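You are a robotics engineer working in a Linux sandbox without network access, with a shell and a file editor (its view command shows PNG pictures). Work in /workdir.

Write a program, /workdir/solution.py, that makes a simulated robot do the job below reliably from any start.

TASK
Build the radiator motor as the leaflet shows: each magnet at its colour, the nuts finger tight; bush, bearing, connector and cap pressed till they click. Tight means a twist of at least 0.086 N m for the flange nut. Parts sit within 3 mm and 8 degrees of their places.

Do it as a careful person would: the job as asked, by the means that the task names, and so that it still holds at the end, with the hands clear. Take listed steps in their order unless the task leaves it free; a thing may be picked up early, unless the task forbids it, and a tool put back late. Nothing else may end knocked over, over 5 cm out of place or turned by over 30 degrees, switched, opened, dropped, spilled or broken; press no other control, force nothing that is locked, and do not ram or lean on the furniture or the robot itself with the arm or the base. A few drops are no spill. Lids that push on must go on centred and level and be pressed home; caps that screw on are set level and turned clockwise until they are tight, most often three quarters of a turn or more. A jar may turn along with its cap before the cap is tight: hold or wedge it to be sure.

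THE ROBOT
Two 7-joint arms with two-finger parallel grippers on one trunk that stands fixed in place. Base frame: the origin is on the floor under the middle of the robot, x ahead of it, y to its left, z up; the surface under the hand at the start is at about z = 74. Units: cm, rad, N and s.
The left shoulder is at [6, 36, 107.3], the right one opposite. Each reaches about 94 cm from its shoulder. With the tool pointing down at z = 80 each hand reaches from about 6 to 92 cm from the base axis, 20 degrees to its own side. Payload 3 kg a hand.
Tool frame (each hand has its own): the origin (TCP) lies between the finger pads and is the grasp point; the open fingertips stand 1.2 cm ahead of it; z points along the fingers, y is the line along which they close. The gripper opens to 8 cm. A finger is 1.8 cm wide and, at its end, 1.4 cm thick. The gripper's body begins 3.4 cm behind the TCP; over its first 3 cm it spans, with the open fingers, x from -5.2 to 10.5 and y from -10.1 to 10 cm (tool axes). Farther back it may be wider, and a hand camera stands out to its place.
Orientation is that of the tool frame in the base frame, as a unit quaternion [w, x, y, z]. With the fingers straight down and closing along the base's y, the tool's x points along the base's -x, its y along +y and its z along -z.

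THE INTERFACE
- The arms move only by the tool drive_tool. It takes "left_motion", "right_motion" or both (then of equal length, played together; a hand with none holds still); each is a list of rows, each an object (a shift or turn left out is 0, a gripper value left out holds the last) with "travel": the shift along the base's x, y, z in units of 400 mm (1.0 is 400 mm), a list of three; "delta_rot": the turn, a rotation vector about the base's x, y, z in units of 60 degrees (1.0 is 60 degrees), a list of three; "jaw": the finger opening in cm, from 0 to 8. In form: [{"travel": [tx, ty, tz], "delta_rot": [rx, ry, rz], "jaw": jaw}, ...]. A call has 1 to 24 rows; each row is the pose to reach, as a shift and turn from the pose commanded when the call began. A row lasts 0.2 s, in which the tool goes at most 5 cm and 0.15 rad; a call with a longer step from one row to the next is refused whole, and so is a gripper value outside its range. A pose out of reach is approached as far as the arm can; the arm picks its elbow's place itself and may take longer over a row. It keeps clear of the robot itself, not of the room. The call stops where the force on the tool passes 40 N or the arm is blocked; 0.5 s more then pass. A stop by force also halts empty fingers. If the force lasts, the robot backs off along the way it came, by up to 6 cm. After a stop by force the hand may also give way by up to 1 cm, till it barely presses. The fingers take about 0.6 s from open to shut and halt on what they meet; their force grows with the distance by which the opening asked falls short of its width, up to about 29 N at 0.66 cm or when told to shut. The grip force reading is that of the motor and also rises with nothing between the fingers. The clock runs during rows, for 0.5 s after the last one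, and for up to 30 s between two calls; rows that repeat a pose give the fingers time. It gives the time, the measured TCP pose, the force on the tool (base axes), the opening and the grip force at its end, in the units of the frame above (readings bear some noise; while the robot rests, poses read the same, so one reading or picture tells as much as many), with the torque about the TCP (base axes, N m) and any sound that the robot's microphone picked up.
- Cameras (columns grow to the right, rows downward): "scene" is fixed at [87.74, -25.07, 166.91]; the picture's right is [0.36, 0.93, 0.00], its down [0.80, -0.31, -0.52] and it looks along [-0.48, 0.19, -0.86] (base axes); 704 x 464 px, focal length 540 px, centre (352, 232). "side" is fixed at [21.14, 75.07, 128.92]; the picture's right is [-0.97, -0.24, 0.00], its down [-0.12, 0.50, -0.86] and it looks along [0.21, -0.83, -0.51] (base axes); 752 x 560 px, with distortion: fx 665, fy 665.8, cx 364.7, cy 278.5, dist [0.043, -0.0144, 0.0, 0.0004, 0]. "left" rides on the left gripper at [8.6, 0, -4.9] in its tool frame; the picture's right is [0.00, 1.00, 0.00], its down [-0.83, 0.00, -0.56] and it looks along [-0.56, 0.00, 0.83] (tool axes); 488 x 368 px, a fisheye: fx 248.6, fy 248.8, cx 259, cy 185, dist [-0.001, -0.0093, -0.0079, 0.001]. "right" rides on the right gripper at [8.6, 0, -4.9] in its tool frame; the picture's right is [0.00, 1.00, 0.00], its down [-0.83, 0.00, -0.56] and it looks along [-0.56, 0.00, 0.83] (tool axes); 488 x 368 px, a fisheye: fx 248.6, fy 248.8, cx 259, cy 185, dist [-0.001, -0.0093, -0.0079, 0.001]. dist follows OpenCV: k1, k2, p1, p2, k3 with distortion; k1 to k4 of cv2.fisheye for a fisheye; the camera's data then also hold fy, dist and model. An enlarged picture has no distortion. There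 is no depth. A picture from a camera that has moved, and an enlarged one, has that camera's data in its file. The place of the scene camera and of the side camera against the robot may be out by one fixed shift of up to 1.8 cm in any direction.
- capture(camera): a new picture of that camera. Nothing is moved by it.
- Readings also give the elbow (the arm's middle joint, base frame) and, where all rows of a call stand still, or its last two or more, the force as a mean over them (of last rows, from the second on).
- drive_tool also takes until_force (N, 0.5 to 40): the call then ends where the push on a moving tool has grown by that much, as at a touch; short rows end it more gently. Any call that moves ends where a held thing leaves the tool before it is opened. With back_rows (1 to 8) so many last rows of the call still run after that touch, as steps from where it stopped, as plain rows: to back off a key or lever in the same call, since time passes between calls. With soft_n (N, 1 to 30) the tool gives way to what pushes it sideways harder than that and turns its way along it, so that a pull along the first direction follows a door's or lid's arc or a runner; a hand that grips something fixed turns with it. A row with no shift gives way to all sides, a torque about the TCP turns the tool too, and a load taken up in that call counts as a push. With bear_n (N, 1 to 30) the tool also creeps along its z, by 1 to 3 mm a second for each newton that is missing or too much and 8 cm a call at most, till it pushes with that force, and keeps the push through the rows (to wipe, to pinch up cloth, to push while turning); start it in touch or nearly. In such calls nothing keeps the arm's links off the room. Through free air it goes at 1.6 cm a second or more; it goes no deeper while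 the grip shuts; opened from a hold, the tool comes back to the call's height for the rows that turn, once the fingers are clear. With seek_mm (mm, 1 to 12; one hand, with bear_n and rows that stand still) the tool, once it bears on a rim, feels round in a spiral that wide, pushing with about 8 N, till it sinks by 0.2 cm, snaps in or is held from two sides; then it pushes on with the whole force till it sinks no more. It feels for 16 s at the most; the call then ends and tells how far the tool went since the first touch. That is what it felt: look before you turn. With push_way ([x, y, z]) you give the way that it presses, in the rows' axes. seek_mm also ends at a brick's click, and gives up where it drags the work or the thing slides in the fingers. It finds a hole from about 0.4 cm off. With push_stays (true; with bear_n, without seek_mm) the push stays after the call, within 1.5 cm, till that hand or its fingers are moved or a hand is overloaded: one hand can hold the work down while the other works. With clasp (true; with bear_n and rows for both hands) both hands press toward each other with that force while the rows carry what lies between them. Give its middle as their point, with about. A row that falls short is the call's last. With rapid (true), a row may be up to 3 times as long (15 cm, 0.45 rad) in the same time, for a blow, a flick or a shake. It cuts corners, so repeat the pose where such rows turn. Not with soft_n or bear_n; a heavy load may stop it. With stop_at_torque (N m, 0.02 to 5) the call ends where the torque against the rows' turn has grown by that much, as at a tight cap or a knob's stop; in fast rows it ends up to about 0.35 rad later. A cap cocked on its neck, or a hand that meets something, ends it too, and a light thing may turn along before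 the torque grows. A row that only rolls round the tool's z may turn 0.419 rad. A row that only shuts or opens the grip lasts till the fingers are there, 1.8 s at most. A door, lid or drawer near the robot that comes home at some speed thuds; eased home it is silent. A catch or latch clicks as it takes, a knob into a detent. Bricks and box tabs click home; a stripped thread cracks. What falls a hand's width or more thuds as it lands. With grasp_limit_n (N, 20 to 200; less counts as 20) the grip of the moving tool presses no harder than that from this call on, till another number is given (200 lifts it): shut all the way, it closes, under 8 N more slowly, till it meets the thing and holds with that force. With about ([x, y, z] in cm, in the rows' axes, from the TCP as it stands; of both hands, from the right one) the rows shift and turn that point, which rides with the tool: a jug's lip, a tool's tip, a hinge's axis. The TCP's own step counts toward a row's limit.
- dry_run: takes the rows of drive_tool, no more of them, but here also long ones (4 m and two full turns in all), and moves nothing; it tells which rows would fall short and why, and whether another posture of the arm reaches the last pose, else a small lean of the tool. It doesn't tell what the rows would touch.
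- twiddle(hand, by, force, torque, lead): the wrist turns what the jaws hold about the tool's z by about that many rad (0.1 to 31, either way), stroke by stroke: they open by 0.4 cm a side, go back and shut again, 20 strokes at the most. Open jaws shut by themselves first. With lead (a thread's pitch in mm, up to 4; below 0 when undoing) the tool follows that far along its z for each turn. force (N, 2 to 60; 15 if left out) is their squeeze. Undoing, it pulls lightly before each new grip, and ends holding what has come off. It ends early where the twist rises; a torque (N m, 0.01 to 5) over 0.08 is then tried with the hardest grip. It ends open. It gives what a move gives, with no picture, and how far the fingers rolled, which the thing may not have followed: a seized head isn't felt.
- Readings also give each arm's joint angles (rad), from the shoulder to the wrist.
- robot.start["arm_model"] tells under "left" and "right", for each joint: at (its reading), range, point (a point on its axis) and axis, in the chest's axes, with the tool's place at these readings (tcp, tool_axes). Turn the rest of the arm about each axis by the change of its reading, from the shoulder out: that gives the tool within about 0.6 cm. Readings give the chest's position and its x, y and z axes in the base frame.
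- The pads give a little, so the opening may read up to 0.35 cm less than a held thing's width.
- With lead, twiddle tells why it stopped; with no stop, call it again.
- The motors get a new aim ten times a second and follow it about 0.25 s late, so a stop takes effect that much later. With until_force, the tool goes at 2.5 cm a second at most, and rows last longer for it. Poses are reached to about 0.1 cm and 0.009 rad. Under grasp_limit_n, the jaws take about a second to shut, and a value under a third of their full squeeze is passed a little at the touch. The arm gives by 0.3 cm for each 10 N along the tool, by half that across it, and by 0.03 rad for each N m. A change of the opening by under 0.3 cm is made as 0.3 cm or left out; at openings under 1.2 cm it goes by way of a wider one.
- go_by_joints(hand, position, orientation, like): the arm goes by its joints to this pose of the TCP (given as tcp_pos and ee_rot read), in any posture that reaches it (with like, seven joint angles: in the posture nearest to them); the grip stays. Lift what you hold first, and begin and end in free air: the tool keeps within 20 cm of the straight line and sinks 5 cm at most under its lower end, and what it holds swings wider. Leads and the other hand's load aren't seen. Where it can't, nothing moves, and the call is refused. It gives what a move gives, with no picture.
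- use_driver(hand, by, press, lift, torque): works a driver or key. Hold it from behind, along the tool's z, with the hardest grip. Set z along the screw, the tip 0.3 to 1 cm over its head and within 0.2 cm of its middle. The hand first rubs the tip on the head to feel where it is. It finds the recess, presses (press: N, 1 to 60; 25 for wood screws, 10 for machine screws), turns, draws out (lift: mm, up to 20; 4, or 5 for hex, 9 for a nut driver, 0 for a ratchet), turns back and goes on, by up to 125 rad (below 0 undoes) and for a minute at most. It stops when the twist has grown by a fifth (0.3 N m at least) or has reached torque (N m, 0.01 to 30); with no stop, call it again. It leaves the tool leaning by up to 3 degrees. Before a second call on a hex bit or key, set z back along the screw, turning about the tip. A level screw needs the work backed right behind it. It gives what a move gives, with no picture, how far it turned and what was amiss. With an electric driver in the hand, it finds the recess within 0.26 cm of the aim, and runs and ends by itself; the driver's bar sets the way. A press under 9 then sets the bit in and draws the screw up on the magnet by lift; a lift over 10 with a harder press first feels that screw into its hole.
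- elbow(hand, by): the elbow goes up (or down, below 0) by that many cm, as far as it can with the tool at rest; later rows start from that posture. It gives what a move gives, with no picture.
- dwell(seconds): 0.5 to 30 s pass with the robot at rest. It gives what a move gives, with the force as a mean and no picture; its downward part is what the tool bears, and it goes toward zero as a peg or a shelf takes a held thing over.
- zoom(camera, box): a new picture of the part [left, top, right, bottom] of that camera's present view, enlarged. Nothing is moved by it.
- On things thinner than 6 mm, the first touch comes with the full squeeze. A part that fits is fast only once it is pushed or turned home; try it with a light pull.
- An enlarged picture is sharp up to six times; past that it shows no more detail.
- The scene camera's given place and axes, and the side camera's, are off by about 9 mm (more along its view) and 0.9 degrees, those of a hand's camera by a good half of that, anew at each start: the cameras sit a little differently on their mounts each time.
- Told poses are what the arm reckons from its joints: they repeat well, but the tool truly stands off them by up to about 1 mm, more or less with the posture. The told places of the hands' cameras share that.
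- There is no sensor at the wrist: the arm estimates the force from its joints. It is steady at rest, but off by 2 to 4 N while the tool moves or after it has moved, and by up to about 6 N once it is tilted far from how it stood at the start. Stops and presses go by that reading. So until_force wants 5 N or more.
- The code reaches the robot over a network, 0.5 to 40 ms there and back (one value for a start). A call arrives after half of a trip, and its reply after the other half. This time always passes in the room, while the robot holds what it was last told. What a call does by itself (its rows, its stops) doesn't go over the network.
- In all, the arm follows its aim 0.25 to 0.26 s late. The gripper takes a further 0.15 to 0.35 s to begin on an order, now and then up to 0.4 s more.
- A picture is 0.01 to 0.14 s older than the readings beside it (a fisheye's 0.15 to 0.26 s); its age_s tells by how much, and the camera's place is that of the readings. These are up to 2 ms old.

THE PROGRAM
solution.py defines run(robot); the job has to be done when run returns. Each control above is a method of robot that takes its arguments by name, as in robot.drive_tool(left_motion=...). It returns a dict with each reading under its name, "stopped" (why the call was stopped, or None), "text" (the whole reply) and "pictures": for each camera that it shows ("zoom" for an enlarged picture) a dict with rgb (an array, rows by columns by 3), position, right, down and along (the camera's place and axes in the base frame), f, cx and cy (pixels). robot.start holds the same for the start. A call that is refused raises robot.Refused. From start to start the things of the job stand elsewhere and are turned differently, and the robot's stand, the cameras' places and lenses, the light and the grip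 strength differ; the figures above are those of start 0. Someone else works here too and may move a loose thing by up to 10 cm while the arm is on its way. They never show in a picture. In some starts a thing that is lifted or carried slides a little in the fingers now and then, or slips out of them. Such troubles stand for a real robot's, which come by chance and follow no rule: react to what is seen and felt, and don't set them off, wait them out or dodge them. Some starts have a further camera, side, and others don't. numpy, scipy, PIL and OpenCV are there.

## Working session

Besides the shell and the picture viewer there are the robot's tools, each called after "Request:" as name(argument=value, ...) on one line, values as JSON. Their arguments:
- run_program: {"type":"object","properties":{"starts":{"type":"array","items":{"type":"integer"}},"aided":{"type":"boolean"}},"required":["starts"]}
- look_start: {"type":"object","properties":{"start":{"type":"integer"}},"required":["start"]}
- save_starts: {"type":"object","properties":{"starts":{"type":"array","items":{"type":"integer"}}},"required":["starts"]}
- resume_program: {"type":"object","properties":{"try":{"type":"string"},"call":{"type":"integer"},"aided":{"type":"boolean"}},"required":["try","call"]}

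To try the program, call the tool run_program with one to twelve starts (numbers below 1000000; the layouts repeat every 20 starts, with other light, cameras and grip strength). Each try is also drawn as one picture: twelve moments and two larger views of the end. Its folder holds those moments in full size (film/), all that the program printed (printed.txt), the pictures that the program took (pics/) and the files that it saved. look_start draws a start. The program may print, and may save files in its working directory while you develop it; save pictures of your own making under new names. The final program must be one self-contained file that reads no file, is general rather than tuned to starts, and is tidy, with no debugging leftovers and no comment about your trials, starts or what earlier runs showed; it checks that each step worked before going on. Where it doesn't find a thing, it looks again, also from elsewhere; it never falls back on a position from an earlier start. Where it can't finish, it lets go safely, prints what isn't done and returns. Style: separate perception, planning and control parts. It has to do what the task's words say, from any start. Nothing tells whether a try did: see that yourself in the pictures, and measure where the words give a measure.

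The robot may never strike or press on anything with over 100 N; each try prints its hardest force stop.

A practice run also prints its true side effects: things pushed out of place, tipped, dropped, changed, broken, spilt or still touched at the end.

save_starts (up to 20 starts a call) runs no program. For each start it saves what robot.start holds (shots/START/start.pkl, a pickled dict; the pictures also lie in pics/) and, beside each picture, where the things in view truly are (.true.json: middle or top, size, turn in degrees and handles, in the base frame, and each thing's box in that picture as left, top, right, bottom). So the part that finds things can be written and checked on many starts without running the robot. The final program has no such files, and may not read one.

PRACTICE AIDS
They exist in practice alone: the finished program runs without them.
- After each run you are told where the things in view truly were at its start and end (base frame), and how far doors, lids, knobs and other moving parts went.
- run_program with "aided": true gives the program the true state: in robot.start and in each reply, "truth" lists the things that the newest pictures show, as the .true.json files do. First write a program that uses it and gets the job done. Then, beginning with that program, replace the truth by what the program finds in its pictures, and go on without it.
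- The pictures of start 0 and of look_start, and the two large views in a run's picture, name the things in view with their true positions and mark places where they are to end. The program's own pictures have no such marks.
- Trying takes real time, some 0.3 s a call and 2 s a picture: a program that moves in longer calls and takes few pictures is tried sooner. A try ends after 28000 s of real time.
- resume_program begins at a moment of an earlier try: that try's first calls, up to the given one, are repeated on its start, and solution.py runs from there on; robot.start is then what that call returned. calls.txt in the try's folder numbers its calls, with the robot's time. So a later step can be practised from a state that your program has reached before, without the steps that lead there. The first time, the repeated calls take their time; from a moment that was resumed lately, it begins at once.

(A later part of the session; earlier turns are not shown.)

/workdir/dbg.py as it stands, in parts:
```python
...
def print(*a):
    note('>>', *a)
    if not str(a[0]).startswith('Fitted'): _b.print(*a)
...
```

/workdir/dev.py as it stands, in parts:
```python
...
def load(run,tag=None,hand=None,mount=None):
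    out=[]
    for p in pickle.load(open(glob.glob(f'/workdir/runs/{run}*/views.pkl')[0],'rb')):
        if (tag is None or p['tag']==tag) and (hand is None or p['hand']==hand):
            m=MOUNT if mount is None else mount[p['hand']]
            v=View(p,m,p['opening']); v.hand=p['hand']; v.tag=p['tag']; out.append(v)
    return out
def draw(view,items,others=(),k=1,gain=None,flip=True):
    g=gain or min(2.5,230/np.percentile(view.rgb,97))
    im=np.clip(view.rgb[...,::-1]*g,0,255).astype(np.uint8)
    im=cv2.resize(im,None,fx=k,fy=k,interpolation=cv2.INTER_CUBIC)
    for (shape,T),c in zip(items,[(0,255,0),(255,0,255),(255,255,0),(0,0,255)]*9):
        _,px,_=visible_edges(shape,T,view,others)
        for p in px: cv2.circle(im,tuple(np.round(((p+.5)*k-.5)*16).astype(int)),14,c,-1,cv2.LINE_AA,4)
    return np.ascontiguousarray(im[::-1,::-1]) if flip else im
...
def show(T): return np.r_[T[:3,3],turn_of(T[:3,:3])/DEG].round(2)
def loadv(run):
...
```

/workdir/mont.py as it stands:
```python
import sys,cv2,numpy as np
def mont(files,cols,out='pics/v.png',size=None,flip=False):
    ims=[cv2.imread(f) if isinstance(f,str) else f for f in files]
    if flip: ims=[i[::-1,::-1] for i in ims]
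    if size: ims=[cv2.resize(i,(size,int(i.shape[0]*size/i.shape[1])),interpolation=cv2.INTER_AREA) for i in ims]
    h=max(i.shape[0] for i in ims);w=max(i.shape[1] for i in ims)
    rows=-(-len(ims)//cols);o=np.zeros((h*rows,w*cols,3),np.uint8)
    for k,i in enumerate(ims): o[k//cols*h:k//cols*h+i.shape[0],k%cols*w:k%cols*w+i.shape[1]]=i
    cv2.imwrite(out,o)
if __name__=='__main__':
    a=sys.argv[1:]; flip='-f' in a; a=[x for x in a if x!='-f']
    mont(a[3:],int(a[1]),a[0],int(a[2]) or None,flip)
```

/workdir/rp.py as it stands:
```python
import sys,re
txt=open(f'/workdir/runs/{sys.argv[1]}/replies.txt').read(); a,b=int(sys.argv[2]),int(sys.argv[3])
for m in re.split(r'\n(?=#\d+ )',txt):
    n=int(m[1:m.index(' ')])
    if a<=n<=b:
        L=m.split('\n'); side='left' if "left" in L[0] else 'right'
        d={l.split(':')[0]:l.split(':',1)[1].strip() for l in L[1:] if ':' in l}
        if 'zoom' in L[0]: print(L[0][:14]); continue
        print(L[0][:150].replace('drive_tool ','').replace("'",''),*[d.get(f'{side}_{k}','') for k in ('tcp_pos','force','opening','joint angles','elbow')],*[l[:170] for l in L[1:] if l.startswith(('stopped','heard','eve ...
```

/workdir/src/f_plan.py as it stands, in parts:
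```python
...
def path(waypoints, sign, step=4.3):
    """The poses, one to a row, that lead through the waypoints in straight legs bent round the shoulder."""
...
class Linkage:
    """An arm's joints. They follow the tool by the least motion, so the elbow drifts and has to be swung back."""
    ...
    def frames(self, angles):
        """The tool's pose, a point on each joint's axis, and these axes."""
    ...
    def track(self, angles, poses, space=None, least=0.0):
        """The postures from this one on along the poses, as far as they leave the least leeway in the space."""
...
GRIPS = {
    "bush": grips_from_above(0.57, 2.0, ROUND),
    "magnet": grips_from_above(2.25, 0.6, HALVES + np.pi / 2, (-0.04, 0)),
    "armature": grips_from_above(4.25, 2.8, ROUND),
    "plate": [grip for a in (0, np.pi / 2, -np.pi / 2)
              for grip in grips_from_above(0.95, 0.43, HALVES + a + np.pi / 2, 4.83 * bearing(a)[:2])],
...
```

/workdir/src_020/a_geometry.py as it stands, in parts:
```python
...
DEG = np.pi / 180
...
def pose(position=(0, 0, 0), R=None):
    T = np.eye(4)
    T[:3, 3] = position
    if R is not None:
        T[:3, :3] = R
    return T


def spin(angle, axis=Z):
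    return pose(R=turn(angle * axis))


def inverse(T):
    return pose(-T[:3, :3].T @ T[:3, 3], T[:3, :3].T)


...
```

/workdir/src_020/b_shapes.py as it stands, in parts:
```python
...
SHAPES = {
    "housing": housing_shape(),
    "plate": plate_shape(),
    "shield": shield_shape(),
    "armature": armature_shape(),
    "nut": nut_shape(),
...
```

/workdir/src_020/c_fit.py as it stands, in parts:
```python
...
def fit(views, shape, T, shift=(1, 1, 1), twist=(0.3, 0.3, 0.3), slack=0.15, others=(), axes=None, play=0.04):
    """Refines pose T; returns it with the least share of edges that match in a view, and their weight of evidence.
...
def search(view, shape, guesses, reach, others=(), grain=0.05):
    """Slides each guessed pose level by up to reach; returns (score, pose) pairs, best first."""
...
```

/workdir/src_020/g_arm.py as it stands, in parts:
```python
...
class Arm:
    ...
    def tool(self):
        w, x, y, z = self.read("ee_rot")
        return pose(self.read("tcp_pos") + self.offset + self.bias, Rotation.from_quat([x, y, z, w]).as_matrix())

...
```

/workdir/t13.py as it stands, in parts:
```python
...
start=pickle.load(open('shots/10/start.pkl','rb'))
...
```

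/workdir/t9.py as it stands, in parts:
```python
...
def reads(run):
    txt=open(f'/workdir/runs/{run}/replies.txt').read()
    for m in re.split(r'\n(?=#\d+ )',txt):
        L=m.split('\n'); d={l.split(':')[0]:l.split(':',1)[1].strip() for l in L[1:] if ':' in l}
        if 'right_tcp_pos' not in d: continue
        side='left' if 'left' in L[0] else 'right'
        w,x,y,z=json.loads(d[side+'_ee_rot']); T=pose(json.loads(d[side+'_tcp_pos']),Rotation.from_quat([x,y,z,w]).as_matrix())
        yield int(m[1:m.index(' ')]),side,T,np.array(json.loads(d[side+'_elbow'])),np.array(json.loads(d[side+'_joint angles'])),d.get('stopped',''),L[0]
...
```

```bash
cd /workdir && grep -E "^\[(6[12][0-9]) " runs/020_start78/notes.txt | cut -c1-230 | head -24; python3 rp.py 020_start78 612 626; grep -E "^\[(19[0-9]|20[0-9]) " runs/020_start78/notes.txt | cut -c1-230 | head; python3 rp.py 020_start78 194 200
```

```text
[611 v139] down 0 [-0.01  0.01  0.6 ] [-1.2 -0.3  2. ] 1.08
[613 v139] twiddle 0.13 0.3 [-0.   -0.03  1.89] ['fingers rolled: 18.85', 'strokes: 7']
[615 v139] twiddle 0.13 0.05 [ 0.02 -0.08  1.58] ['fingers rolled: 15.708', 'strokes: 6']
[618 v139] twiddle 0.13 0.02 [ 0.02 -0.06  1.62] ['fingers rolled: 2.356', 'strokes: 3', 'stopped: the twist at the wrist rose to the torque asked for']
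[623 v139] twiddle 0.15 -0.02 [ 0.01 -0.08  1.65] ['fingers rolled: 2.007', 'strokes: 4']
[625 v140] motor [ 0.02 -0.04  0.03  0.37  0.2  -0.38] 0.56
[625 v140] CHECK nut [ 0.    0.02 -0.04  0.83 -1.36 54.8 ] 0.48
[625 v140] >> Fitted: nut.
[625 v140] no way right [51.04 -6.62 87.45] [ 29.86 -23.76  86.2 ] [41.72 28.    0.  ] [ 1.43  0.43 -0.84  2.24  0.51  0.67  2.07]
[625 v140] no way right [51.04 -6.62 87.45] [ 30.83 -25.69  86.2 ] [11.72 28.    0.  ] [ 1.43  0.43 -0.84  2.24  0.51  0.67  2.07]
[625 v140] no way right [51.04 -6.62 87.45] [ 29.69 -23.91  90.19] [41.72 28.    0.  ] [ 1.43  0.43 -0.84  2.24  0.51  0.67  2.07]
[625 v140] no way right [51.04 -6.62 87.45] [ 30.61 -25.73  90.19] [11.72 28.    0.  ] [ 1.43  0.43 -0.84  2.24  0.51  0.67  2.07]
[625 v140] no way right [51.04 -6.62 87.45] [ 32.42 -21.48  88.78] [41.72 42.    0.  ] [ 1.43  0.43 -0.84  2.24  0.51  0.67  2.07]
[625 v140] no way right [51.04 -6.62 87.45] [ 34.19 -24.99  88.78] [11.72 42.    0.  ] [ 1.43  0.43 -0.84  2.24  0.51  0.67  2.07]
[625 v140] no way right [51.04 -6.62 87.45] [ 29.44 -24.14  96.18] [41.72 28.    0.  ] [ 1.43  0.43 -0.84  2.24  0.51  0.67  2.07]
[625 v140] no way right [51.04 -6.62 87.45] [ 29.13 -19.32  88.78] [71.72 42.    0.  ] [ 1.43  0.43 -0.84  2.24  0.51  0.67  2.07]
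[625 v140] no way right [51.04 -6.62 87.45] [ 33.96 -28.91  88.78] [-18.28  42.     0.  ] [ 1.43  0.43 -0.84  2.24  0.51  0.67  2.07]
[625 v140] no way right [51.04 -6.62 87.45] [ 30.27 -25.8   96.18] [11.72 28.    0.  ] [ 1.43  0.43 -0.84  2.24  0.51  0.67  2.07]
[625 v140] no way right [51.04 -6.62 87.45] [ 27.88 -23.11  96.18] [71.72 28.    0.  ] [ 1.43  0.43 -0.84  2.24  0.51  0.67  2.07]
[625 v140] no way right [51.04 -6.62 87.45] [ 25.21 -19.1   88.78] [101.72  42.     0.  ] [ 1.43  0.43 -0.84  2.24  0.51  0.67  2.07]
[625 v140] >> The nut has to be taken again: the right camera cannot get a view.
[625 v140] no way right [51.04 -6.62 87.45] [ 33.17 -30.03  86.64] [27.04 28.    0.  ] [ 1.43  0.43 -0.84  2.24  0.51  0.67  2.07]
[625 v140] no way right [51.04 -6.62 87.45] [ 33.62 -32.14  86.64] [-2.96 28.    0.  ] [ 1.43  0.43 -0.84  2.24  0.51  0.67  2.07]
[625 v140] no way right [51.04 -6.62 87.45] [ 32.97 -30.13  90.63] [27.04 28.    0.  ] [ 1.43  0.43 -0.84  2.24  0.51  0.67  2.07]
#612 {right_motion: (2, [0.0, 0.0, 0.0], 2.01)} [51.02, -6.57, 83.39] [-1.5, -0.3, 1.8] 2.01 [0.813, 0.382, -0.222, 2.264, 0.175, 0.504, -0.852] [20.6, -23.2, 133.6]
#613 twiddle {hand: right, by: 25, force: 15, torque: 0.13, lead: np.float64(1.0)} [51.01, -6.6, 83.16] [-0.1, 1.2, -0.4] 1.95 [1.232, 0.473, -0.621, 2.241, 0.527, 0.569, 2.068] [17.3, -18.38, 132.4]
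#614 {right_motion: (1, [-0.0, 0.02, -0.09], None)} [51.01, -6.6, 83.05] [-0.5, 1.4, -0.6] 1.95 [1.239, 0.478, -0.625, 2.238, 0.52, 0.569, 2.077] [17.21, -18.21, 132.3]
#615 twiddle {hand: right, by: 25, force: 15, torque: 0.13, lead: np.float64(1.0)} [51.03, -6.65, 82.85] [-0.4, 0.7, -0.3] 1.95 [1.257, 0.492, -0.644, 2.232, 0.552, 0.581, 2.073] [17.1, -17.8, 132.0]
#616 {right_motion: (1, [-0.02, 0.07, 0.02], None)} [51.02, -6.67, 82.82] [0.6, 0.8, 0.3] 1.95 [1.286, 0.501, -0.67, 2.236, 0.581, 0.576, 2.054] [16.79, -17.38, 131.9]
#617 {right_motion: (1, [-0.01, 0.08, 0.04], None)} [51.02, -6.58, 82.93] [0.1, -0.2, -0.2] 1.95 [1.314, 0.511, -0.696, 2.232, 0.604, 0.586, 2.04] [16.49, -17.11, 131.81]
#618 twiddle {hand: right, by: 25, force: 15, torque: 0.13, lead: np.float64(1.0)} [51.03, -6.63, 82.89] [-0.7, -0.2, -0.8] 1.95 [1.002, 0.421, -0.398, 2.253, 0.319, 0.52, 1.162] [19.4, -20.99, 133.01] stopped: the twist at the wrist rose to the torque asked for
#619 {right_motion: (1, [-0.02, 0.05, -0.02], None)} [51.03, -6.63, 82.89] [-0.7, -0.2, -0.8] 1.95 [1.002, 0.421, -0.398, 2.253, 0.319, 0.52, 1.162] [19.4, -20.99, 133.01]
#620 {right_motion: (1, [-0.02, 0.04, -0.02], None)} [51.0, -6.53, 82.91] [0.1, -0.2, -0.7] 1.95 [1.004, 0.421, -0.398, 2.253, 0.318, 0.52, 1.166] [19.4, -20.99, 133.01]
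#621 {right_motion: (1, [0.01, -0.04, -0.03], None)} [51.01, -6.57, 82.86] [-1.2, 0.2, -1.1] 1.95 [0.993, 0.421, -0.389, 2.253, 0.332, 0.517, 1.152] [19.5, -21.11, 133.0]
#622 {right_motion: (1, [-0.0, -0.0, 0.01], None)} [51.02, -6.57, 82.88] [-1.0, 0.7, -1.2] 1.95 [1.002, 0.422, -0.398, 2.253, 0.318, 0.518, 1.164] [19.4, -20.98, 133.01]
#623 twiddle {hand: right, by: 2, force: 15, torque: 0.15, lead: np.float64(1.0)} [51.02, -6.65, 82.92] [-1.3, 0.4, -1.7] 1.95 [1.232, 0.48, -0.62, 2.238, 0.518, 0.571, 2.066] [17.3, -18.2, 132.19]
#624 {right_motion: (5, [0.0, 0.0, 4.5], None)} [50.96, -6.66, 87.39] [-0.6, 1.7, -1.5] 1.95 [1.429, 0.426, -0.836, 2.244, 0.511, 0.672, 2.072] [14.6, -19.0, 133.79]
#625 zoom {'ca
[193 v58] two blue magnet [ 35.86  22.16  75.05  -0.    -0.   -90.16] [ 0.03  0.02 -0.    0.    0.   -0.15] 0.86
[195 v58] at grasp [-0.01 -0.01 -0.  ] [-0.2 -1.9  1.5] [-0.16 -0.    0.  ]
[196 v58] shut 0.53 42.0 [-0.3 -2.1  1.7]
[198 v58] >> The blue magnet did not go in: go_by_joints was refused: it found no way there; nothing moved.
[200 v58] swung left [9.49, 40.71, 139.39] [ 1.06 -0.27 -0.7   2.86 -0.35  0.52  0.68] [-0.06  0.01  0.06  0.    0.04 -0.01 -0.03] [0.05 0.  ]
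[203 v58] put down [0.02 0.01 0.05] [-1.2  1.3 -1. ]
[209 v59] found blue magnet [37.3 22.1 76.5] t0 0.78;
#194 {left_motion: (4, [0.06, -0.03, -2.44], 1.4)} [35.63, 22.08, 79.4] [1.6, -1.0, 0.3] 1.36 [1.388, 0.215, -0.726, 2.859, 0.853, 0.188, -0.173] [13.72, 24.5, 136.9]
#195 {left_motion: (3, [0.01, -0.02, -1.01], None), until_force: 8} [35.65, 22.05, 78.39] [-0.2, -1.9, 1.5] 1.36 [1.304, 0.26, -0.618, 2.829, 0.977, 0.182, -0.271] [14.5, 23.12, 136.1]
#196 {left_motion: (2, [0.0, 0.0, 0.0], 0.0)} [35.65, 22.04, 78.4] [-0.3, -2.1, 1.7] 0.53 [1.304, 0.26, -0.618, 2.829, 0.977, 0.182, -0.271] [14.49, 23.2, 136.08]
#197 dry_run {left_motion: (2, [7.01, -24.14, 2.27], None)}      every row is in reach
#198 {left_motion: (8, [2.4, -1.11, 10.77], None)} [38.03, 20.98, 89.2] [0.9, -0.6, -0.6] 0.53 [1.36, -0.372, -1.051, 2.836, -0.604, 0.586, 0.864] [11.4, 44.99, 138.19]
#199 dry_run {left_motion: (1, [-1.21, 0.77, -10.75], None)}      every row is in reach
#200 go_by_joints {hand: left, position: [38.03, 20.98, 89.2], orientation: [-0.0019999940000270003, -0.0009999970000135001, 0.9999970000135,  [38.01, 20.99, 89.24] [1.5, 1.4, 0.1] 0.53 [1.059, -0.271, -0.702, 2.857, -0.351, 0.522, 0.684] [9.49, 40.71, 139.39]
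```

```bash
cd /workdir && cat t9.py | head -40; cat t13.py | head -40; python3 - <<'E'
import pickle
s=pickle.load(open('shots/10/start.pkl','rb'))
print(s['arm_model']['right'])
E
grep -h "drift" runs/020_*/notes.txt | wc -l;  grep -h "swung" runs/020_*/notes.txt | wc -l; grep -h "leap" runs/020_*/notes.txt | wc -l; grep -h "drift" runs/020_*/notes.txt | head -30
```

```text
from dev import *
import json
def reads(run):
    txt=open(f'/workdir/runs/{run}/replies.txt').read()
    for m in re.split(r'\n(?=#\d+ )',txt):
        L=m.split('\n'); d={l.split(':')[0]:l.split(':',1)[1].strip() for l in L[1:] if ':' in l}
        if 'right_tcp_pos' not in d: continue
        side='left' if 'left' in L[0] else 'right'
        w,x,y,z=json.loads(d[side+'_ee_rot']); T=pose(json.loads(d[side+'_tcp_pos']),Rotation.from_quat([x,y,z,w]).as_matrix())
        yield int(m[1:m.index(' ')]),side,T,np.array(json.loads(d[side+'_elbow'])),np.array(json.loads(d[side+'_joint angles'])),d.get('stopped',''),L[0]
if __name__=='__main__':
  for run in sys.argv[1:]:
    print(run); last=None
    for n,side,T,e,q,st,head in reads(run):
        if side!='right' or 'zoom' in head: continue
        W=wrist(T,-1)[:3,3]-SHOULDERS[-1]; aside=(e-SHOULDERS[-1])@unit(np.cross(Z,W))
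        if (e[1]<-41 or 'blocked' in st) and (last is None or np.linalg.norm(e-last)>2.5 or 'blocked' in st):
            print(n,T[:3,3].round(),(wrist_angles(T,-1)/DEG).round(),'span',np.linalg.norm(W).round(1),'aside',aside.round(1),e,q.round(2),'BLOCK'*('blocked' in st))
        last=e
from dev import *
start=pickle.load(open('shots/10/start.pkl','rb'))
def why(s,side,q,p,ang,on=3.5):
    sg=1 if side=='left' else -1
    V,H=loadc(s); b=Bench(H,find_leaflet([V[0],V[5]],H).pose)
    b.loose=[Thing(*a) for a in pickle.load(open(f'cache/loose{s}.pkl','rb'))]
    L=Linkage(start['arm_model'][side],pose(start['chest position']),sg); q=np.array(q)
    T=pose(p,attitude(*np.array(ang)*DEG)); S=L.frames(q)[0]
    legs=route(S,T,2,Space(b.bodies(),sg),H[2,3]+12); print('legs',legs and [len(l) for l in legs])
    if not legs: return
    rows=sum(legs,[])+path([T,T@pose(on*Z)],sg); room=Space(b.bodies()+b.ground(),sg)
    for a,t in zip(L.track(q,rows)[1:],rows): print('  ',t[:3,3].round(1),a.round(2),round(L.leeway(a,room),2),round(room.distance(L.frames(a)[1][3]),1),round(stretch(t,sg),1))
why(20,'right',[-0.337,0.075,0.348,2.58,-0.316,0.951,-0.263],[37.463,-40.835,79.198],[30,0,0])
why(20,'left',[0.006,0.349,0.645,2.218,-0.333,1.161,0.012],[39.219,14.057,76.443],[0,-28,0],0)
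why(27,'left',[0.985,0.27,0.118,2.817,1.271,-0.356,-0.184],[40,38,104],[0,0,0],0)
{'at': [0.1323, -0.14626, 0.10158, 2.24188, 0.01763, 1.04528, 0.22462], 'range': [[-2.86234, 2.86234], [-1.72788, 1.72788], [-2.86234, 2.86234], [0.10472, 3.03687], [-2.86234, 2.86234], [-0.57596, 3.12414], [-3.64774, 2.07694]], 'point': [[6.0, -36.0, 0.0], [6.0, -36.0, 0.0], [1.43, -36.61, 31.26], [9.37, -34.71, 32.46], [45.76, -26.26, 20.34], [45.76, -26.26, 20.34], [54.34, -24.3, 9.64]], 'axis': [[0.0, 0.0, 1.0], [-0.132, 0.9913, 0.0], [-0.1445, -0.0192, 0.9893], [-0.2308, 0.9729, -0.0148], [0.8435, 0.1924, -0.5016], [-0.2222, 0.975, 0.0005], [0.0, 0.0005, -1.0]], 'slides': [False, False, False, False, False, False, False], 'tcp': [54.34, -24.29, -0.36], 'tool_axes': [[-1.0, 0.0006, 0.0], [0.0006, 1.0, 0.0005], [0.0, 0.0005, -1.0]]}
0
42
0
```

```bash
cd /workdir && cat > t15.py <<'E'
# compare the joint model with what the robot did, over all multi-row free moves
from dev import *
from t9 import reads
start=pickle.load(open('shots/10/start.pkl','rb'))
LK={side:Linkage(start['arm_model'][side],pose(start['chest position']),1 if side=='left' else -1) for side in ('left','right')}
def moves(run):
    last={}
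    for n,side,T,e,q,st,head in reads(run):
        if 'zoom' in head or 'dry_run' in head: continue
        if side in last and 'drive_tool' in head and np.linalg.norm(T[:3,3]-last[side][0][:3,3])>4:
            yield n,side,last[side][0],last[side][1],T,q,e,st
        last[side]=(T,q)
if __name__=='__main__':
  for run in sys.argv[1:]:
    errs=[]
    for n,side,T0,q0,T,q,e,st in moves(run):
        L=LK[side]; A=L.frames(q0)[0]; B=pose(A[:3,3]+(T-T0)[:3,3],T[:3,:3])
        P=L.track(q0,path([A,B],L.sign)); d=np.linalg.norm(L.frames(P[-1])[1][3]-L.frames(q)[1][3]); errs.append(d)
        if d>2.5: print(run,n,side,round(d,1),q0.round(2),'->',q.round(2),'model',P[-1].round(2),st[:20])
    print(run,len(errs),np.percentile(errs,[50,90,99]).round(2))
E
python3 t15.py 020_start77 020_start73 020_start78 020_start71
```

```text
020_start77 1162 right 28.2 [ 1.66  0.44 -0.92  2.29  0.6   0.67  0.28] -> [ 1.18 -0.63 -0.92  2.72 -0.64  0.95  0.75] model [ 2.67  0.56 -2.34  2.73  0.5   0.88 -0.11] 
020_start77 256 [0.1  0.3  1.07]
020_start73 208 [0.08 0.33 0.68]
020_start78 198 left 21.4 [ 1.3   0.26 -0.62  2.83  0.98  0.18 -0.27] -> [ 1.36 -0.37 -1.05  2.84 -0.6   0.59  0.86] model [ 2.64  0.39 -2.07  2.83  0.63  0.6  -0.  ] 
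020_start78 149 [0.11 0.38 1.7 ]
020_start71 280 left 17.2 [-1.62 -0.38  2.36  2.21  0.39  0.67 -2.65] -> [-1.34  0.26  1.99  2.72 -0.51  0.63 -0.48] model [-0.43 -0.3   1.24  2.73  0.41  0.6  -1.14] 
020_start71 286 left 9.4 [-1.35 -0.24  2.18  2.71  0.44  0.38 -1.15] -> [-0.56 -0.14  1.33  2.73  0.19  0.5  -0.97] model [-1.13  0.14  1.79  2.72 -0.38  0.53 -0.56] 
020_start71 226 [0.07 0.32 1.55]
```

```bash
cd /workdir && for s in 019_start59 019_start50 019_start52 020_start71 020_start73 020_start74 020_start77 020_start78; do grep -E "twiddle|CHECK nut" runs/$s/notes.txt | python3 -c "
import sys,re
out=''
for l in sys.stdin:
    if 'CHECK' in l: print('$s',out,'| z',l.split('[')[2].split(']')[0].split()[2:]); out=''
    else:
        m=re.search(r'twiddle (\S+) (\S+) .*rolled: ([\d.-]+).*strokes: (\d+)',l); st=re.search('stopped: (.*)\'',l)
        out+=f' {m[1]}:{float(m[3]):.2f}/{m[4]}'+('' if not st else '*' if 'asked' in st[1] else '('+st[1]+')')
"; done; grep -A22 "^#623 " runs/020_start78/replies.txt | cut -c1-220
```

```text
019_start59  0.13:18.85/7 0.13:15.71/6 0.13:3.21/4* 0.15:1.06/5* | z ['-0.05', '-0.06', '-0.69', '40.49']
019_start59  0.13:18.68/7 0.13:15.71/6 0.13:3.21/4* 0.15:0.04/2* | z ['0.06', '-0.39', '-0.59', '-4.88']
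019_start59  0.13:19.02/7 0.13:15.71/6 0.13:3.04/4* 0.15:2.01/2 | z ['0.08', '-0.11', '-0.62', '44.69']
019_start59  0.13:19.02/7 0.13:15.71/6 0.13:3.23/4* 0.15:1.10/3* | z ['0.04', '-0.94', '-0.18', '29.14']
019_start50  0.13:18.68/7 0.13:15.71/6 0.13:3.21/4* 0.15:0.04/2* | z ['0.01', '-0.2', '0.44', '-8.22']
019_start50  0.13:18.85/7 0.13:15.71/6 0.13:2.36/3* 0.15:1.92/6* | z ['0.08', '-1.29', '1.18', '-5.1']
019_start50  0.13:18.85/7 0.13:15.71/6 0.13:3.21/4* 0.15:2.01/3 | z ['0.01', '1.62', '-0.38', '-12.88']
019_start50  0.13:19.02/7 0.13:15.53/6 0.13:3.23/4* 0.15:1.06/5* | z ['-0.01', '-1.88', '0.14', '45.25']
019_start52  0.13:18.85/7 0.13:15.71/6 0.13:3.21/4* 0.15:0.04/2* | z ['0.07', '0.16', '0.32', '-7.91']
019_start52  0.13:18.85/7 0.13:15.71/6 0.13:2.37/3* 0.15:0.04/2* | z ['0.08', '-0.42', '1.27', '-2.44']
019_start52  0.13:18.85/7 0.13:15.71/6 0.13:3.23/4* 0.15:2.01/2 | z ['-0.01', '1.94', '0.55', '-13.42']
019_start52  0.13:18.85/7 0.13:15.71/6 0.13:3.21/4* 0.15:2.01/2 | z ['0.08', '0.54', '0.64', '-8.88']
020_start71  0.13:18.85/7 0.13:15.53/6 0.13:3.21/4* 0.15:1.10/4* | z ['0.03', '3.33', '-1.34', '47.01']
020_start71  0.13:19.02/7 0.13:15.53/6 0.13:3.65/4* 0.15:0.04/2* | z ['0.1', '-1.36', '-0.43', '54.02']
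020_start71  0.13:18.85/7 0.13:15.71/6 0.13:4.38/4* 0.15:2.01/2 | z ['-0.01', '0.43', '0.5', '44.69']
020_start71  0.13:18.68/7 0.13:15.71/6 0.13:4.36/4* 0.15:1.05/5* | z ['0.07', '-0.18', '-0.36', '42.82']
020_start73  0.13:18.85/7 0.13:15.71/6 0.13:3.23/4* 0.15:2.01/3 | z ['0.', '1.43', '0.27', '-11.26']
020_start73  0.13:18.85/7 0.13:15.71/6 0.13:2.36/3* 0.15:0.04/2* | z ['0.08', '-1.4', '0.79', '-3.03']
020_start73  0.13:18.85/7 0.13:15.71/6 0.13:3.23/4* 0.15:2.01/4 | z ['0.', '-1.14', '0.47', '46.02']
020_start73  0.13:18.68/7 0.13:15.71/6 0.13:3.23/4* 0.15:2.01/3 | z ['-0.02', '-0.35', '-0.5', '-8.66']
020_start74  0.13:18.85/7 0.13:15.71/6 0.13:3.04/4* 0.15:2.01/4 | z ['0.11', '0.7', '-1.6', '46.43']
020_start74  0.13:18.85/7 0.13:15.53/6 0.13:3.21/4* 0.15:2.01/3 | z ['-0.02', '0.23', '0.48', '49.36']
020_start74  0.13:19.02/7 0.13:15.71/6 0.13:3.04/4* 0.15:2.01/3 | z ['0.08', '-1.27', '1.13', '51.33']
020_start74  0.13:18.68/7 0.13:15.71/6 0.13:3.21/4* 0.15:1.10/4* | z ['0.02', '1.8', '1.59', '-13.18']
020_start77  0.13:18.85/7 0.13:15.71/6 0.13:6.35/6* 0.15:2.01/4 | z ['0.01', '1.33', '1.08', '43.89']
020_start77  0.13:18.85/7 0.13:15.71/6 0.13:2.36/3* 0.15:2.01/4 | z ['0.01', '0.52', '1.27', '-0.92']
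020_start77  0.13:18.85/7 0.13:15.71/6 0.13:3.23/4* 0.15:2.01/2 | z ['-0.01', '1.69', '1.15', '47.49']
020_start77  0.13:18.85/7 0.13:15.71/6 0.13:3.33/5* 0.15:2.01/2 | z ['0.07', '-0.04', '0.34', '42.28']
020_start78  0.13:18.85/7 0.13:15.71/6 0.13:3.21/4* 0.15:2.01/2 | z ['-0.02', '-1.72', '0.28', '48.18']
020_start78  0.13:18.85/7 0.13:15.71/6 0.13:2.36/3* 0.15:2.01/4 | z ['-0.04', '0.83', '-1.36', '54.8']
#623 twiddle {'hand': 'right', 'by': 2, 'force': 15, 'torque': 0.15, 'lead': np.float64(1.0)}
t: 1180.6
left_tcp_pos: [39.84, 37.88, 103.83]
left_ee_rot: [0.0, 0.0, 1.0, -0.001]
left_force: [0.1, 1.8, 0.7]
left_mean force: [0.63, 1.71, 0.42]
left_moment: [-0.15, -0.06, 0.02]
left_opening: 7.97
left_grasp_force: 0.1
left_joint angles: [-0.119, -0.63, 0.061, 2.754, 0.045, 1.018, -0.093]
left_elbow: [-5.8, 34.11, 137.71]
right_tcp_pos: [51.02, -6.65, 82.92]
right_ee_rot: [0.001, 0.798, 0.603, -0.003]
right_force: [-1.3, 0.4, -1.7]
right_mean force: [-1.16, 0.58, -1.73]
right_moment: [0.0, -0.04, -0.06]
right_opening: 1.95
right_grasp_force: 0.1
right_joint angles: [1.232, 0.48, -0.62, 2.238, 0.518, 0.571, 2.066]
right_elbow: [17.3, -18.2, 132.19]
chest position: [-0.01, 0.0, 107.29]
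chest axes: [[1.0, 0.0, 0.0], [0.0, 1.0, 0.0], [0.0, 0.0, 1.0]]
fingers rolled: 2.007
```

```bash
cd /workdir && grep -E "^\[(2[3-9][0-9]|30[0-9]) " runs/020_start71/notes.txt | cut -c1-200; grep -n "hardest at 49" runs/020_start71/replies.txt | head -1;  python3 rp.py 020_start71 1 1011 | grep -m1 -B3 "at 49 N" | cut -c1-330;  python3 rp.py 020_start77 1 1162 | grep -m1 -B3 "at 40 N" | cut -c1-330
```

```text
[230 v64] shut 0.54 45.1 [ 0.4 -1.9  0. ]
[233 v64] swung left [12.01, 36.48, 139.4] [-1.67  0.18  2.33  2.76 -0.27  0.52 -1.64] [ 0.11  0.02 -0.12  0.   -0.06  0.01  0.04] [0.04 0.  ]
[236 v65] held [-0.11  0.03  0.07] [-0.11 -1.74  0.88] 0.59
[237 v66] motor [-0.01  0.   -0.01  0.14  0.07  0.14] 0.66
[239 v66] down 0 [-0.07 -0.06  2.86] [ 0.6 -0.6  1.3] 0.49
[241 v67] held [-0.05 -0.01  0.03] [ 0.12 -0.03  0.05] 0.59
[242 v68] motor [-0.02 -0.02  0.04  0.07  0.11  0.17] 0.67
[245 v68] down 1 [-0.09 -0.06  2.78] [-0.4  0.4  1.3] 0.49
[251 v68] down 2 [-0.04 -0.02  2.84] [ 0.6 -1.6 -0.4] 0.49
[257 v68] down 3 [ 0.04 -0.09  2.8 ] [0.6 1.9 1.3] 0.49
[261 v68] down 4 [-0.03  0.06  2.77] [-2.4  0.8  1.1] 0.49
[264 v68] down 5 [ 0.06 -0.04  2.76] [ 0.6 -3.  -0.4] 0.49
[270 v68] down 6 [ 0.06 -0.01  2.98] [-2.  -0.6  0.9] 0.49
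[276 v68] down 7 [-0.03 -0.11  2.59] [0.2 0.2 0.8] 0.49
[277 v68] >> The red magnet did not go in: it stays on the edge of its seat.
[282 v68] put down [-0.02 -0.02  0.05] [ 0.6 -0.2  1.1]
[288 v69] found red magnet [35.1 12.  76.3] t0 0.67;
[289 v70] top red magnet [35.51 11.88 74.88  0.    0.    6.31] 0
[293 v71] two red magnet [35.51 11.71 74.85  0.    0.    4.19] [-0.01 -0.17 -0.03  0.    0.   -2.12] 0.81
[295 v71] at grasp [0.02 0.   0.  ] [ 0.2 -1.5  0.8] [-85.81  -0.     0.  ]
[296 v71] shut 0.51 45.6 [ 0.1 -1.7  0.6]
[299 v71] swung left [6.01, 30.29, 139.49] [-0.03 -0.19  0.77  2.78  0.27  0.51 -1.  ] [ 0.02 -0.01 -0.02  0.01  0.01  0.   -0.01] [0.06 0.  ]
[302 v72] held [-0.03  0.    0.04] [ 0.3  -0.1   0.53] 0.81
[303 v73] motor [ 0.01 -0.   -0.01  0.07 -0.01  0.18] 0.68
[308 v73] down 0 [-0.   -0.01  1.08] [ 0.3 -1.7  1.3] 0.51
1236:stops so far: 1, the hardest at 49 N
#101 {right_motion: (5, [-0.35, -0.11, -1.72], None), until_force: 8} [32.19, -33.21, 75.99] [-0.4, 0.7, 2.6] 2.78 [0.131, 0.204, -0.061, 2.937, -0.337, 0.232, -0.998] [20.4, -34.59, 136.6]
#102 {right_motion: (1, [-0.09, -0.09, -0.04], None)} [32.1, -33.3, 75.96] [-0.1, 0.0, 4.1] 2.78 [0.138, 0.204, -0.073, 2.944, -0.349, 0.216, -0.984] [20.4, -34.59, 136.6]
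#103 {right_motion: (1, [-0.0, 0.0, -0.01], None)} [32.1, -33.33, 75.96] [1.4, 0.2, 4.0] 2.78 [0.15, 0.204, -0.084, 2.943, -0.363, 0.222, -0.972] [20.39, -34.51, 136.6]
#104 {right_motion: (2, [0.0, 0.0, 0.0], 0.8)} [32.08, -33.33, 76.06] [0.1, 0.1, 1.2] 1.86 [0.147, 0.201, -0.08, 2.944, -0.36, 0.225, -0.974] [20.3, -34.58, 136.6] stops so far: 1, the hardest at 49 N stopped in row 2 (right hand): the force on the tool passed its limit at 49 N (the readings are from after the stop); the command
#720 {right_motion: (8, [-0.82, -0.67, -7.55], None)} [32.81, -13.99, 79.36] [0.4, -0.8, -0.2] 2.4 [0.374, 0.168, 0.234, 2.854, -0.305, 0.133, 0.094] [17.59, -29.39, 137.09]
#721 zoom {'ca
#722 {right_motion: (4, [-0.03, -0.05, -2.56], 1.6800000000000002)} [32.75, -14.06, 76.85] [0.9, 0.6, 0.6] 1.7 [0.501, 0.272, 0.077, 2.824, -0.433, 0.054, 0.176] [20.09, -27.6, 135.49]
#723 {right_motion: (3, [0.03, 0.02, -0.95], None), until_force: 8} [32.85, -14.0, 76.15] [-0.3, 1.5, -1.6] 1.7 [0.534, 0.302, 0.042, 2.812, -0.447, 0.033, 0.19] [20.7, -26.9, 135.0] stops so far: 1, the hardest at 40 N stopped in row 3 (right hand): the force on the tool passed its limit at 40 N (the readings are from after theTraceback (most recent call last):
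  File "/workdir/rp.py", line 9, in <module>
    print(L[0][:150].replace('drive_tool ','').replace("'",''),*[d.get(f'{side}_{k}','') for k in ('tcp_pos','force','opening','joint angles','elbow')],*[l[:170] for l in L[1:] if l.startswith(('stopped','heard','every','stops')) or 'short' in l])
    ~~~~~^^^^^^^^^^^^^^^^^^^^^^^^^^^^^^^^^^^^^^^^^^^^^^^^^^^^^^^^^^^^^^^^^^^^^^^^^^^^^^^^^^^^^^^^^^^^^^^^^^^^^^^^^^^^^^^^^^^^^^^^^^^^^^^^^^^^^^^^^^^^^^^^^^^^^^^^^^^^^^^^^^^^^^^^^^^^^^^^^^^^^^^^^^^^^^^^^^^^^^^^^^^^^^^^^^^^^^^^^^^^^^^^^^^^^^^^^^^^^^
BrokenPipeError: [Errno 32] Broken pipe
Traceback (most recent call last):
  File "/workdir/rp.py", line 9, in <module>
    print(L[0][:150].replace('drive_tool ','').replace("'",''),*[d.get(f'{side}_{k}','') for k in ('tcp_pos','force','opening','joint angles','elbow')],*[l[:170] for l in L[1:] if l.startswith(('stopped','heard','every','stops')) or 'short' in l])
    ~~~~~^^^^^^^^^^^^^^^^^^^^^^^^^^^^^^^^^^^^^^^^^^^^^^^^^^^^^^^^^^^^^^^^^^^^^^^^^^^^^^^^^^^^^^^^^^^^^^^^^^^^^^^^^^^^^^^^^^^^^^^^^^^^^^^^^^^^^^^^^^^^^^^^^^^^^^^^^^^^^^^^^^^^^^^^^^^^^^^^^^^^^^^^^^^^^^^^^^^^^^^^^^^^^^^^^^^^^^^^^^^^^^^^^^^^^^^^^^^^^^
BrokenPipeError: [Errno 32] Broken pipe
```

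```bash
cd /workdir && grep -E "^\[(2[012][0-9]) " runs/020_start71/notes.txt | cut -c1-200 | tail -8;  grep -E "^\[(7[123][0-9]) " runs/020_start77/notes.txt | cut -c1-200; grep -E "^\[(9[0-9]|10[0-9]|11[0-9]) " runs/020_start71/notes.txt | cut -c1-200; python3 - <<'E'
from dev import *
V=loadv('020_start71'); W=loadv('020_start77')
ims=[]
for v,i in ((V,64),(V,65),(V,66),(V,72),(W,147),(V,38)):
    im=draw(v[i],[]); cv2.putText(im,f'{i} {v[i].tag}',(5,28),0,1,(0,255,255),2); ims.append(im)
mont(ims,3,size=480)
E
```

```text
[208 v60] at grasp [-0.   -0.01 -0.02] [ 0.9 -2.7  0.7] [14.3 32.  -0. ]
[209 v60] shut 0.57 44.4 [ 1.7 -2.3  1.1]
[214 v60] put down [ 0.01 -0.04  0.08] [ 1.5 -0.7 -0.3]
[221 v62] puzzle [34.9  11.64 74.85] 1.7
[221 v62] found red magnet [35.1 11.1 76.3] t0 0.86;
[222 v63] top red magnet [ 35.33  10.73  74.87   0.     0.   -55.71] 0
[226 v64] two red magnet [ 35.32  10.74  74.84   0.     0.   -55.68] [-0.01  0.   -0.03  0.    0.    0.04] 0.84
[229 v64] at grasp [0.   0.01 0.  ] [ 0.9 -2.2 -0.2] [-145.68   -0.      0.  ]
[711 v144] motor [-0.04 -0.04  0.05 -0.09  0.33  0.01] 0.55
[711 v144] CHECK brush [-0.11 -0.01  0.17 -1.45  0.36 -5.02] 0.47
[711 v144] >> Fitted: brush.
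[717 v146] found brush [ 32.9 -14.   74.6] t0 0.77;
[717 v146] top brush [ 32.85 -14.02  74.09   0.     0.    46.66] 0
[721 v147] two brush [ 32.86 -14.04  74.11   0.     0.    47.48] [-0.   -0.02  0.02  0.    0.    0.82] 0.79
[723 v147] blocked [-0.08 -0.02 -0.25] [-0.3  1.5 -1.6]
[724 v147] >> The brush has to be taken again: the fingers met something on their way down.
[730 v149] found brush [ 32.8 -14.1  74.6] t0 0.79;
[730 v149] top brush [ 32.84 -14.05  74.07   0.     0.    47.27] 0
[735 v150] two brush [ 32.83 -14.06  74.1    0.     0.    47.36] [-0.01  0.01  0.03  0.    0.    0.09] 0.82
[739 v150] at grasp [-0.03  0.01 -0.02] [-1.  -0.1  0.2] [227.36  -0.     0.  ]
[92 v40] found bush [ 31.9 -33.1  74.9] t46 0.65;
[92 v40] top bush [ 31.9  -32.79  74.6   45.9    0.03   0.12] 46
[94 v40] stand up 1.89 2.0 [81.05  7.86 10.8 ] [ 42.94 -24.86  76.54] [150.  48.   0.]
[97 v41] two bush [ 31.89 -32.78  74.65  45.72   0.06   0.22] [-0.    0.04  0.02 -0.19  0.06  0.07] 0.67
[103 v41] at grasp [ 0.03 -0.   -0.01] [1.4 0.2 4. ] [81.15  8.04 10.76]
[104 v41] shut 1.86 44.6 [0.1 0.1 1.2]
[108 v41] put down [0.07 0.05 0.02] [-0.7 -0.6  1.5]
[115 v43] found bush [ 43.5 -24.8  75.4] t0 0.82;
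[115 v43] top bush [ 43.46 -24.79  74.85   0.     0.    -0.  ] 0
[119 v44] two bush [ 43.5  -24.77  74.88   0.     0.    -0.  ] [ 0.04  0.02  0.03  0.    0.   -0.  ] 0.8
```

View /workdir/pics/v.png

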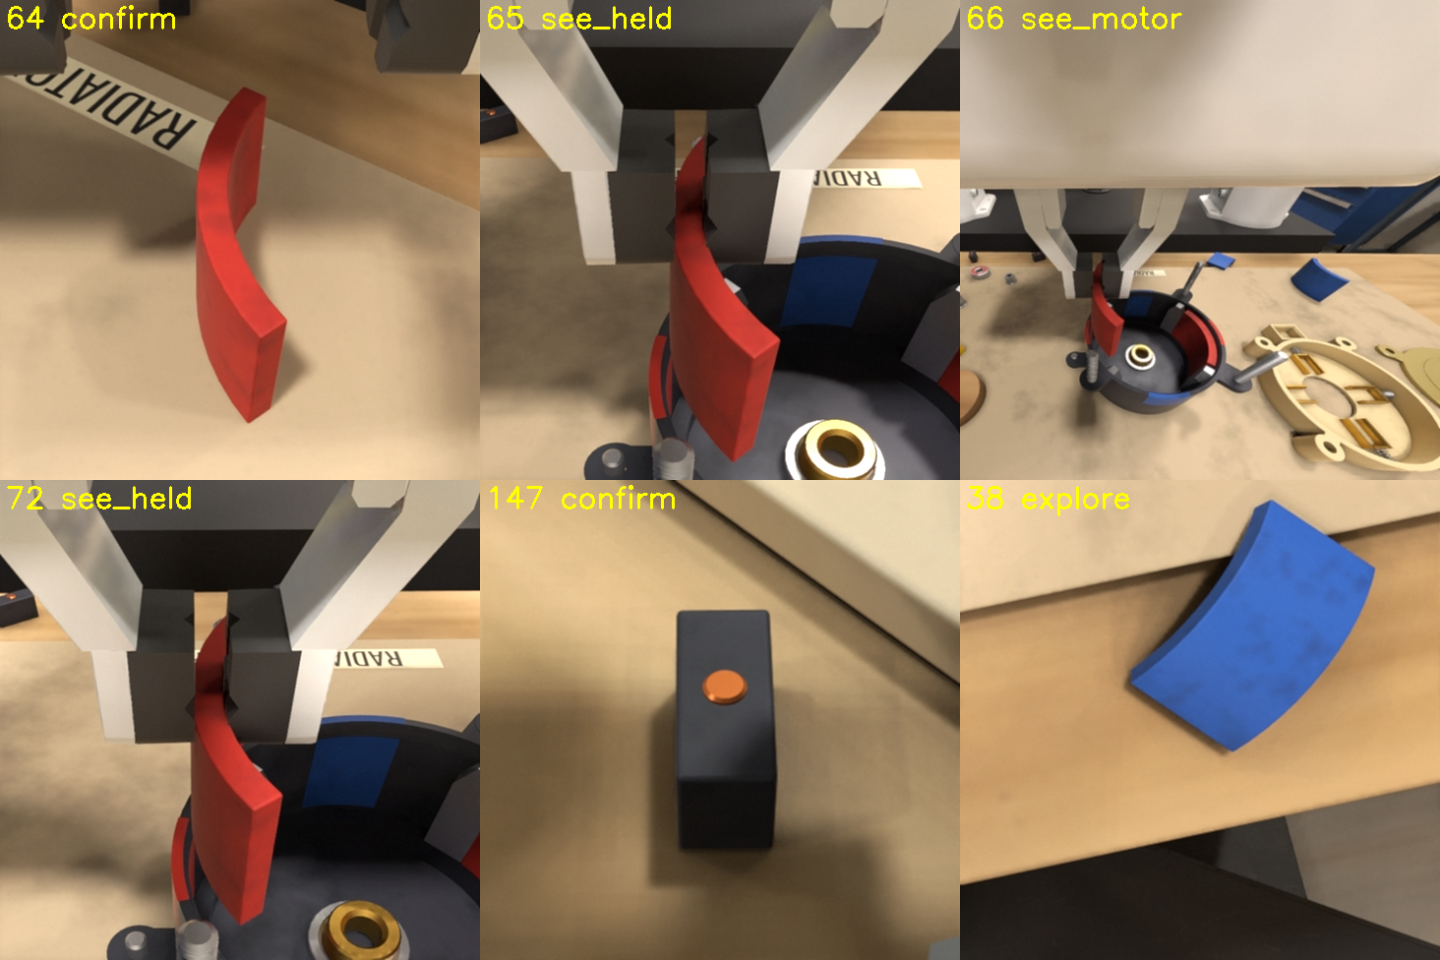

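```bash
cd /workdir && cat > t16.py <<'E'
from dev import *
V=loadv('020_start71')
ims=[]
for i in (65,72):
    v=V[i]; shape=SHAPES['magnet']
    res=[]
    for g in GRIPS['magnet']:
        inside=inverse(g.tool)
        for x in np.arange(-0.9,0.91,0.3):
          for z in (0,0.3):
            for a in (-10,0,10):
                f=fit([v],shape,v.tool@pose((x,0,z))@spin(a*DEG,Y)@inside,(0.15,0.1,0.1),(0.03,0.08,0.08),0.12,(),v.tool[:3,:3],0.01)
                res.append((f.evidence,f.match,show(inverse(v.tool)@f.pose@g.tool),f.pose))
    res.sort(key=lambda r:-r[0])
    for r in res[:8:2]: print(i,round(r[0]),round(r[1],2),r[2])
    ims.append(draw(v,[(shape,res[0][3])]))
mont(ims,2,size=600)
E
time python3 t16.py; grep -h " held " runs/020_*/notes.txt runs/019_*/notes.txt | awk '{print $NF}' | sort -n | uniq -c | awk '{printf "%s:%s ",$2,$1}'; grep -H " held " runs/020_*/notes.txt runs/019_*/notes.txt | awk '$NF<0.6' | cut -c1-130
```

```text
65 103 0.8 [ 0.41 -0.    0.08 -0.15 -2.17 -4.62]
65 102 0.79 [ 0.35 -0.01  0.15 -0.2  -2.1  -4.81]
65 102 0.79 [ 0.39 -0.    0.1  -0.17 -2.22 -4.67]
65 81 0.69 [ 0.52  0.   -0.01 -0.41 -1.   -3.87]
72 101 0.82 [-0.14  0.01  0.13  0.23 -0.07  0.44]
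72 101 0.82 [-0.16  0.01  0.15  0.21 -0.09  0.4 ]
72 100 0.82 [-0.11  0.01  0.11  0.25 -0.02  0.47]
72 100 0.82 [-0.1   0.01  0.1   0.25 -0.01  0.49]
one.:5 0.47:1 0.48:1 0.5:2 0.52:1 0.54:2 0.55:1 0.58:6 0.59:7 0.6:4 0.61:4 0.62:6 0.63:4 0.64:3 0.65:1 0.66:2 0.67:1 0.68:2 0.69:2 0.7:2 0.71:6 0.72:5 0.73:5 0.74:8 0.75:8 0.76:12 0.77:8 0.78:9 0.79:9 0.8:8 0.81:7 0.82:8 0.83:2 0.84:5 0.85:2 0.86:1 0.87:4 0.88:4 0.89:2 0.9:3 runs/020_start71/notes.txt:[236 v65] held [-0.11  0.03  0.07] [-0.11 -1.74  0.88] 0.59
runs/020_start71/notes.txt:[241 v67] held [-0.05 -0.01  0.03] [ 0.12 -0.03  0.05] 0.59
runs/020_start71/notes.txt:[466 v106] held [-0.04 -0.    0.09] [-0.26  0.22  0.53] 0.58
runs/020_start71/notes.txt:[902 v186] held [-0.13  0.01 -0.2 ] [ 0.34 -3.3   0.01] 0.47
runs/020_start73/notes.txt:[228 v66] held [-0.02 -0.06  0.08] [-0.33 -0.9  -0.15] 0.5
runs/020_start73/notes.txt:[826 v180] held [-0.07  0.02  0.06] [-0.16 -3.77 -0.  ] 0.5
runs/020_start74/notes.txt:[236 v65] held [0.01 0.   0.02] [ 0.44  0.19 -0.  ] 0.58
runs/020_start74/notes.txt:[406 v102] held [-0.08  0.1  -0.02] [ 0.36 -1.44 -0.  ] 0.59
runs/020_start74/notes.txt:[465 v114] held [-0.03  0.06  0.04] [-0.16  0.33 -0.25] 0.59
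runs/020_start74/notes.txt:[675 v148] held [-0.22  0.05  0.1 ] [ 0.12 -2.39  0.  ] 0.58
runs/020_start77/notes.txt:[598 v118] held [-0.03 -0.01  0.19] [ 0.18 -0.12  0.  ] 0.58
runs/020_start77/notes.txt:[628 v124] held [-0.11 -0.02  0.08] [-0.08  0.33 -1.07] 0.58
runs/020_start77/notes.txt:[1059 v205] held [-0.18 -0.01  0.12] [ 0.06 -1.42  0.  ] 0.55
runs/020_start78/notes.txt:[282 v74] held [-0.    0.02  0.08] [-0.16 -0.17 -0.22] 0.59
runs/020_start78/notes.txt:[482 v114] held [-0.03  0.1   0.05] [-1.08 -1.77 -0.01] 0.54
runs/019_start50/notes.txt:[379 v97] held [-0.02 -0.    0.07] [-0.33  0.33 -0.55] 0.52
runs/019_start50/notes.txt:[708 v165] held [-0.   -0.01  0.17] [ 0.    0.37 -0.22] 0.54
runs/019_start52/notes.txt:[309 v80] held [-0.02 -0.03  0.03] [-0.09 -0.11 -0.58] 0.59
runs/019_start55/notes.txt:[102 v35] held [-0.    0.07  0.05] [-0.09 -6.81 -0.01] 0.48
runs/019_start59/notes.txt:[277 v74] held [ 0.01 -0.12  0.05] [-0.04  0.    0.38] 0.58
runs/019_start59/notes.txt:[525 v128] held [-0.04 -0.02  0.06] [0.44 0.23 0.11] 0.59
real	0m2.875s
user	0m2.735s
sys	0m0.335s
```

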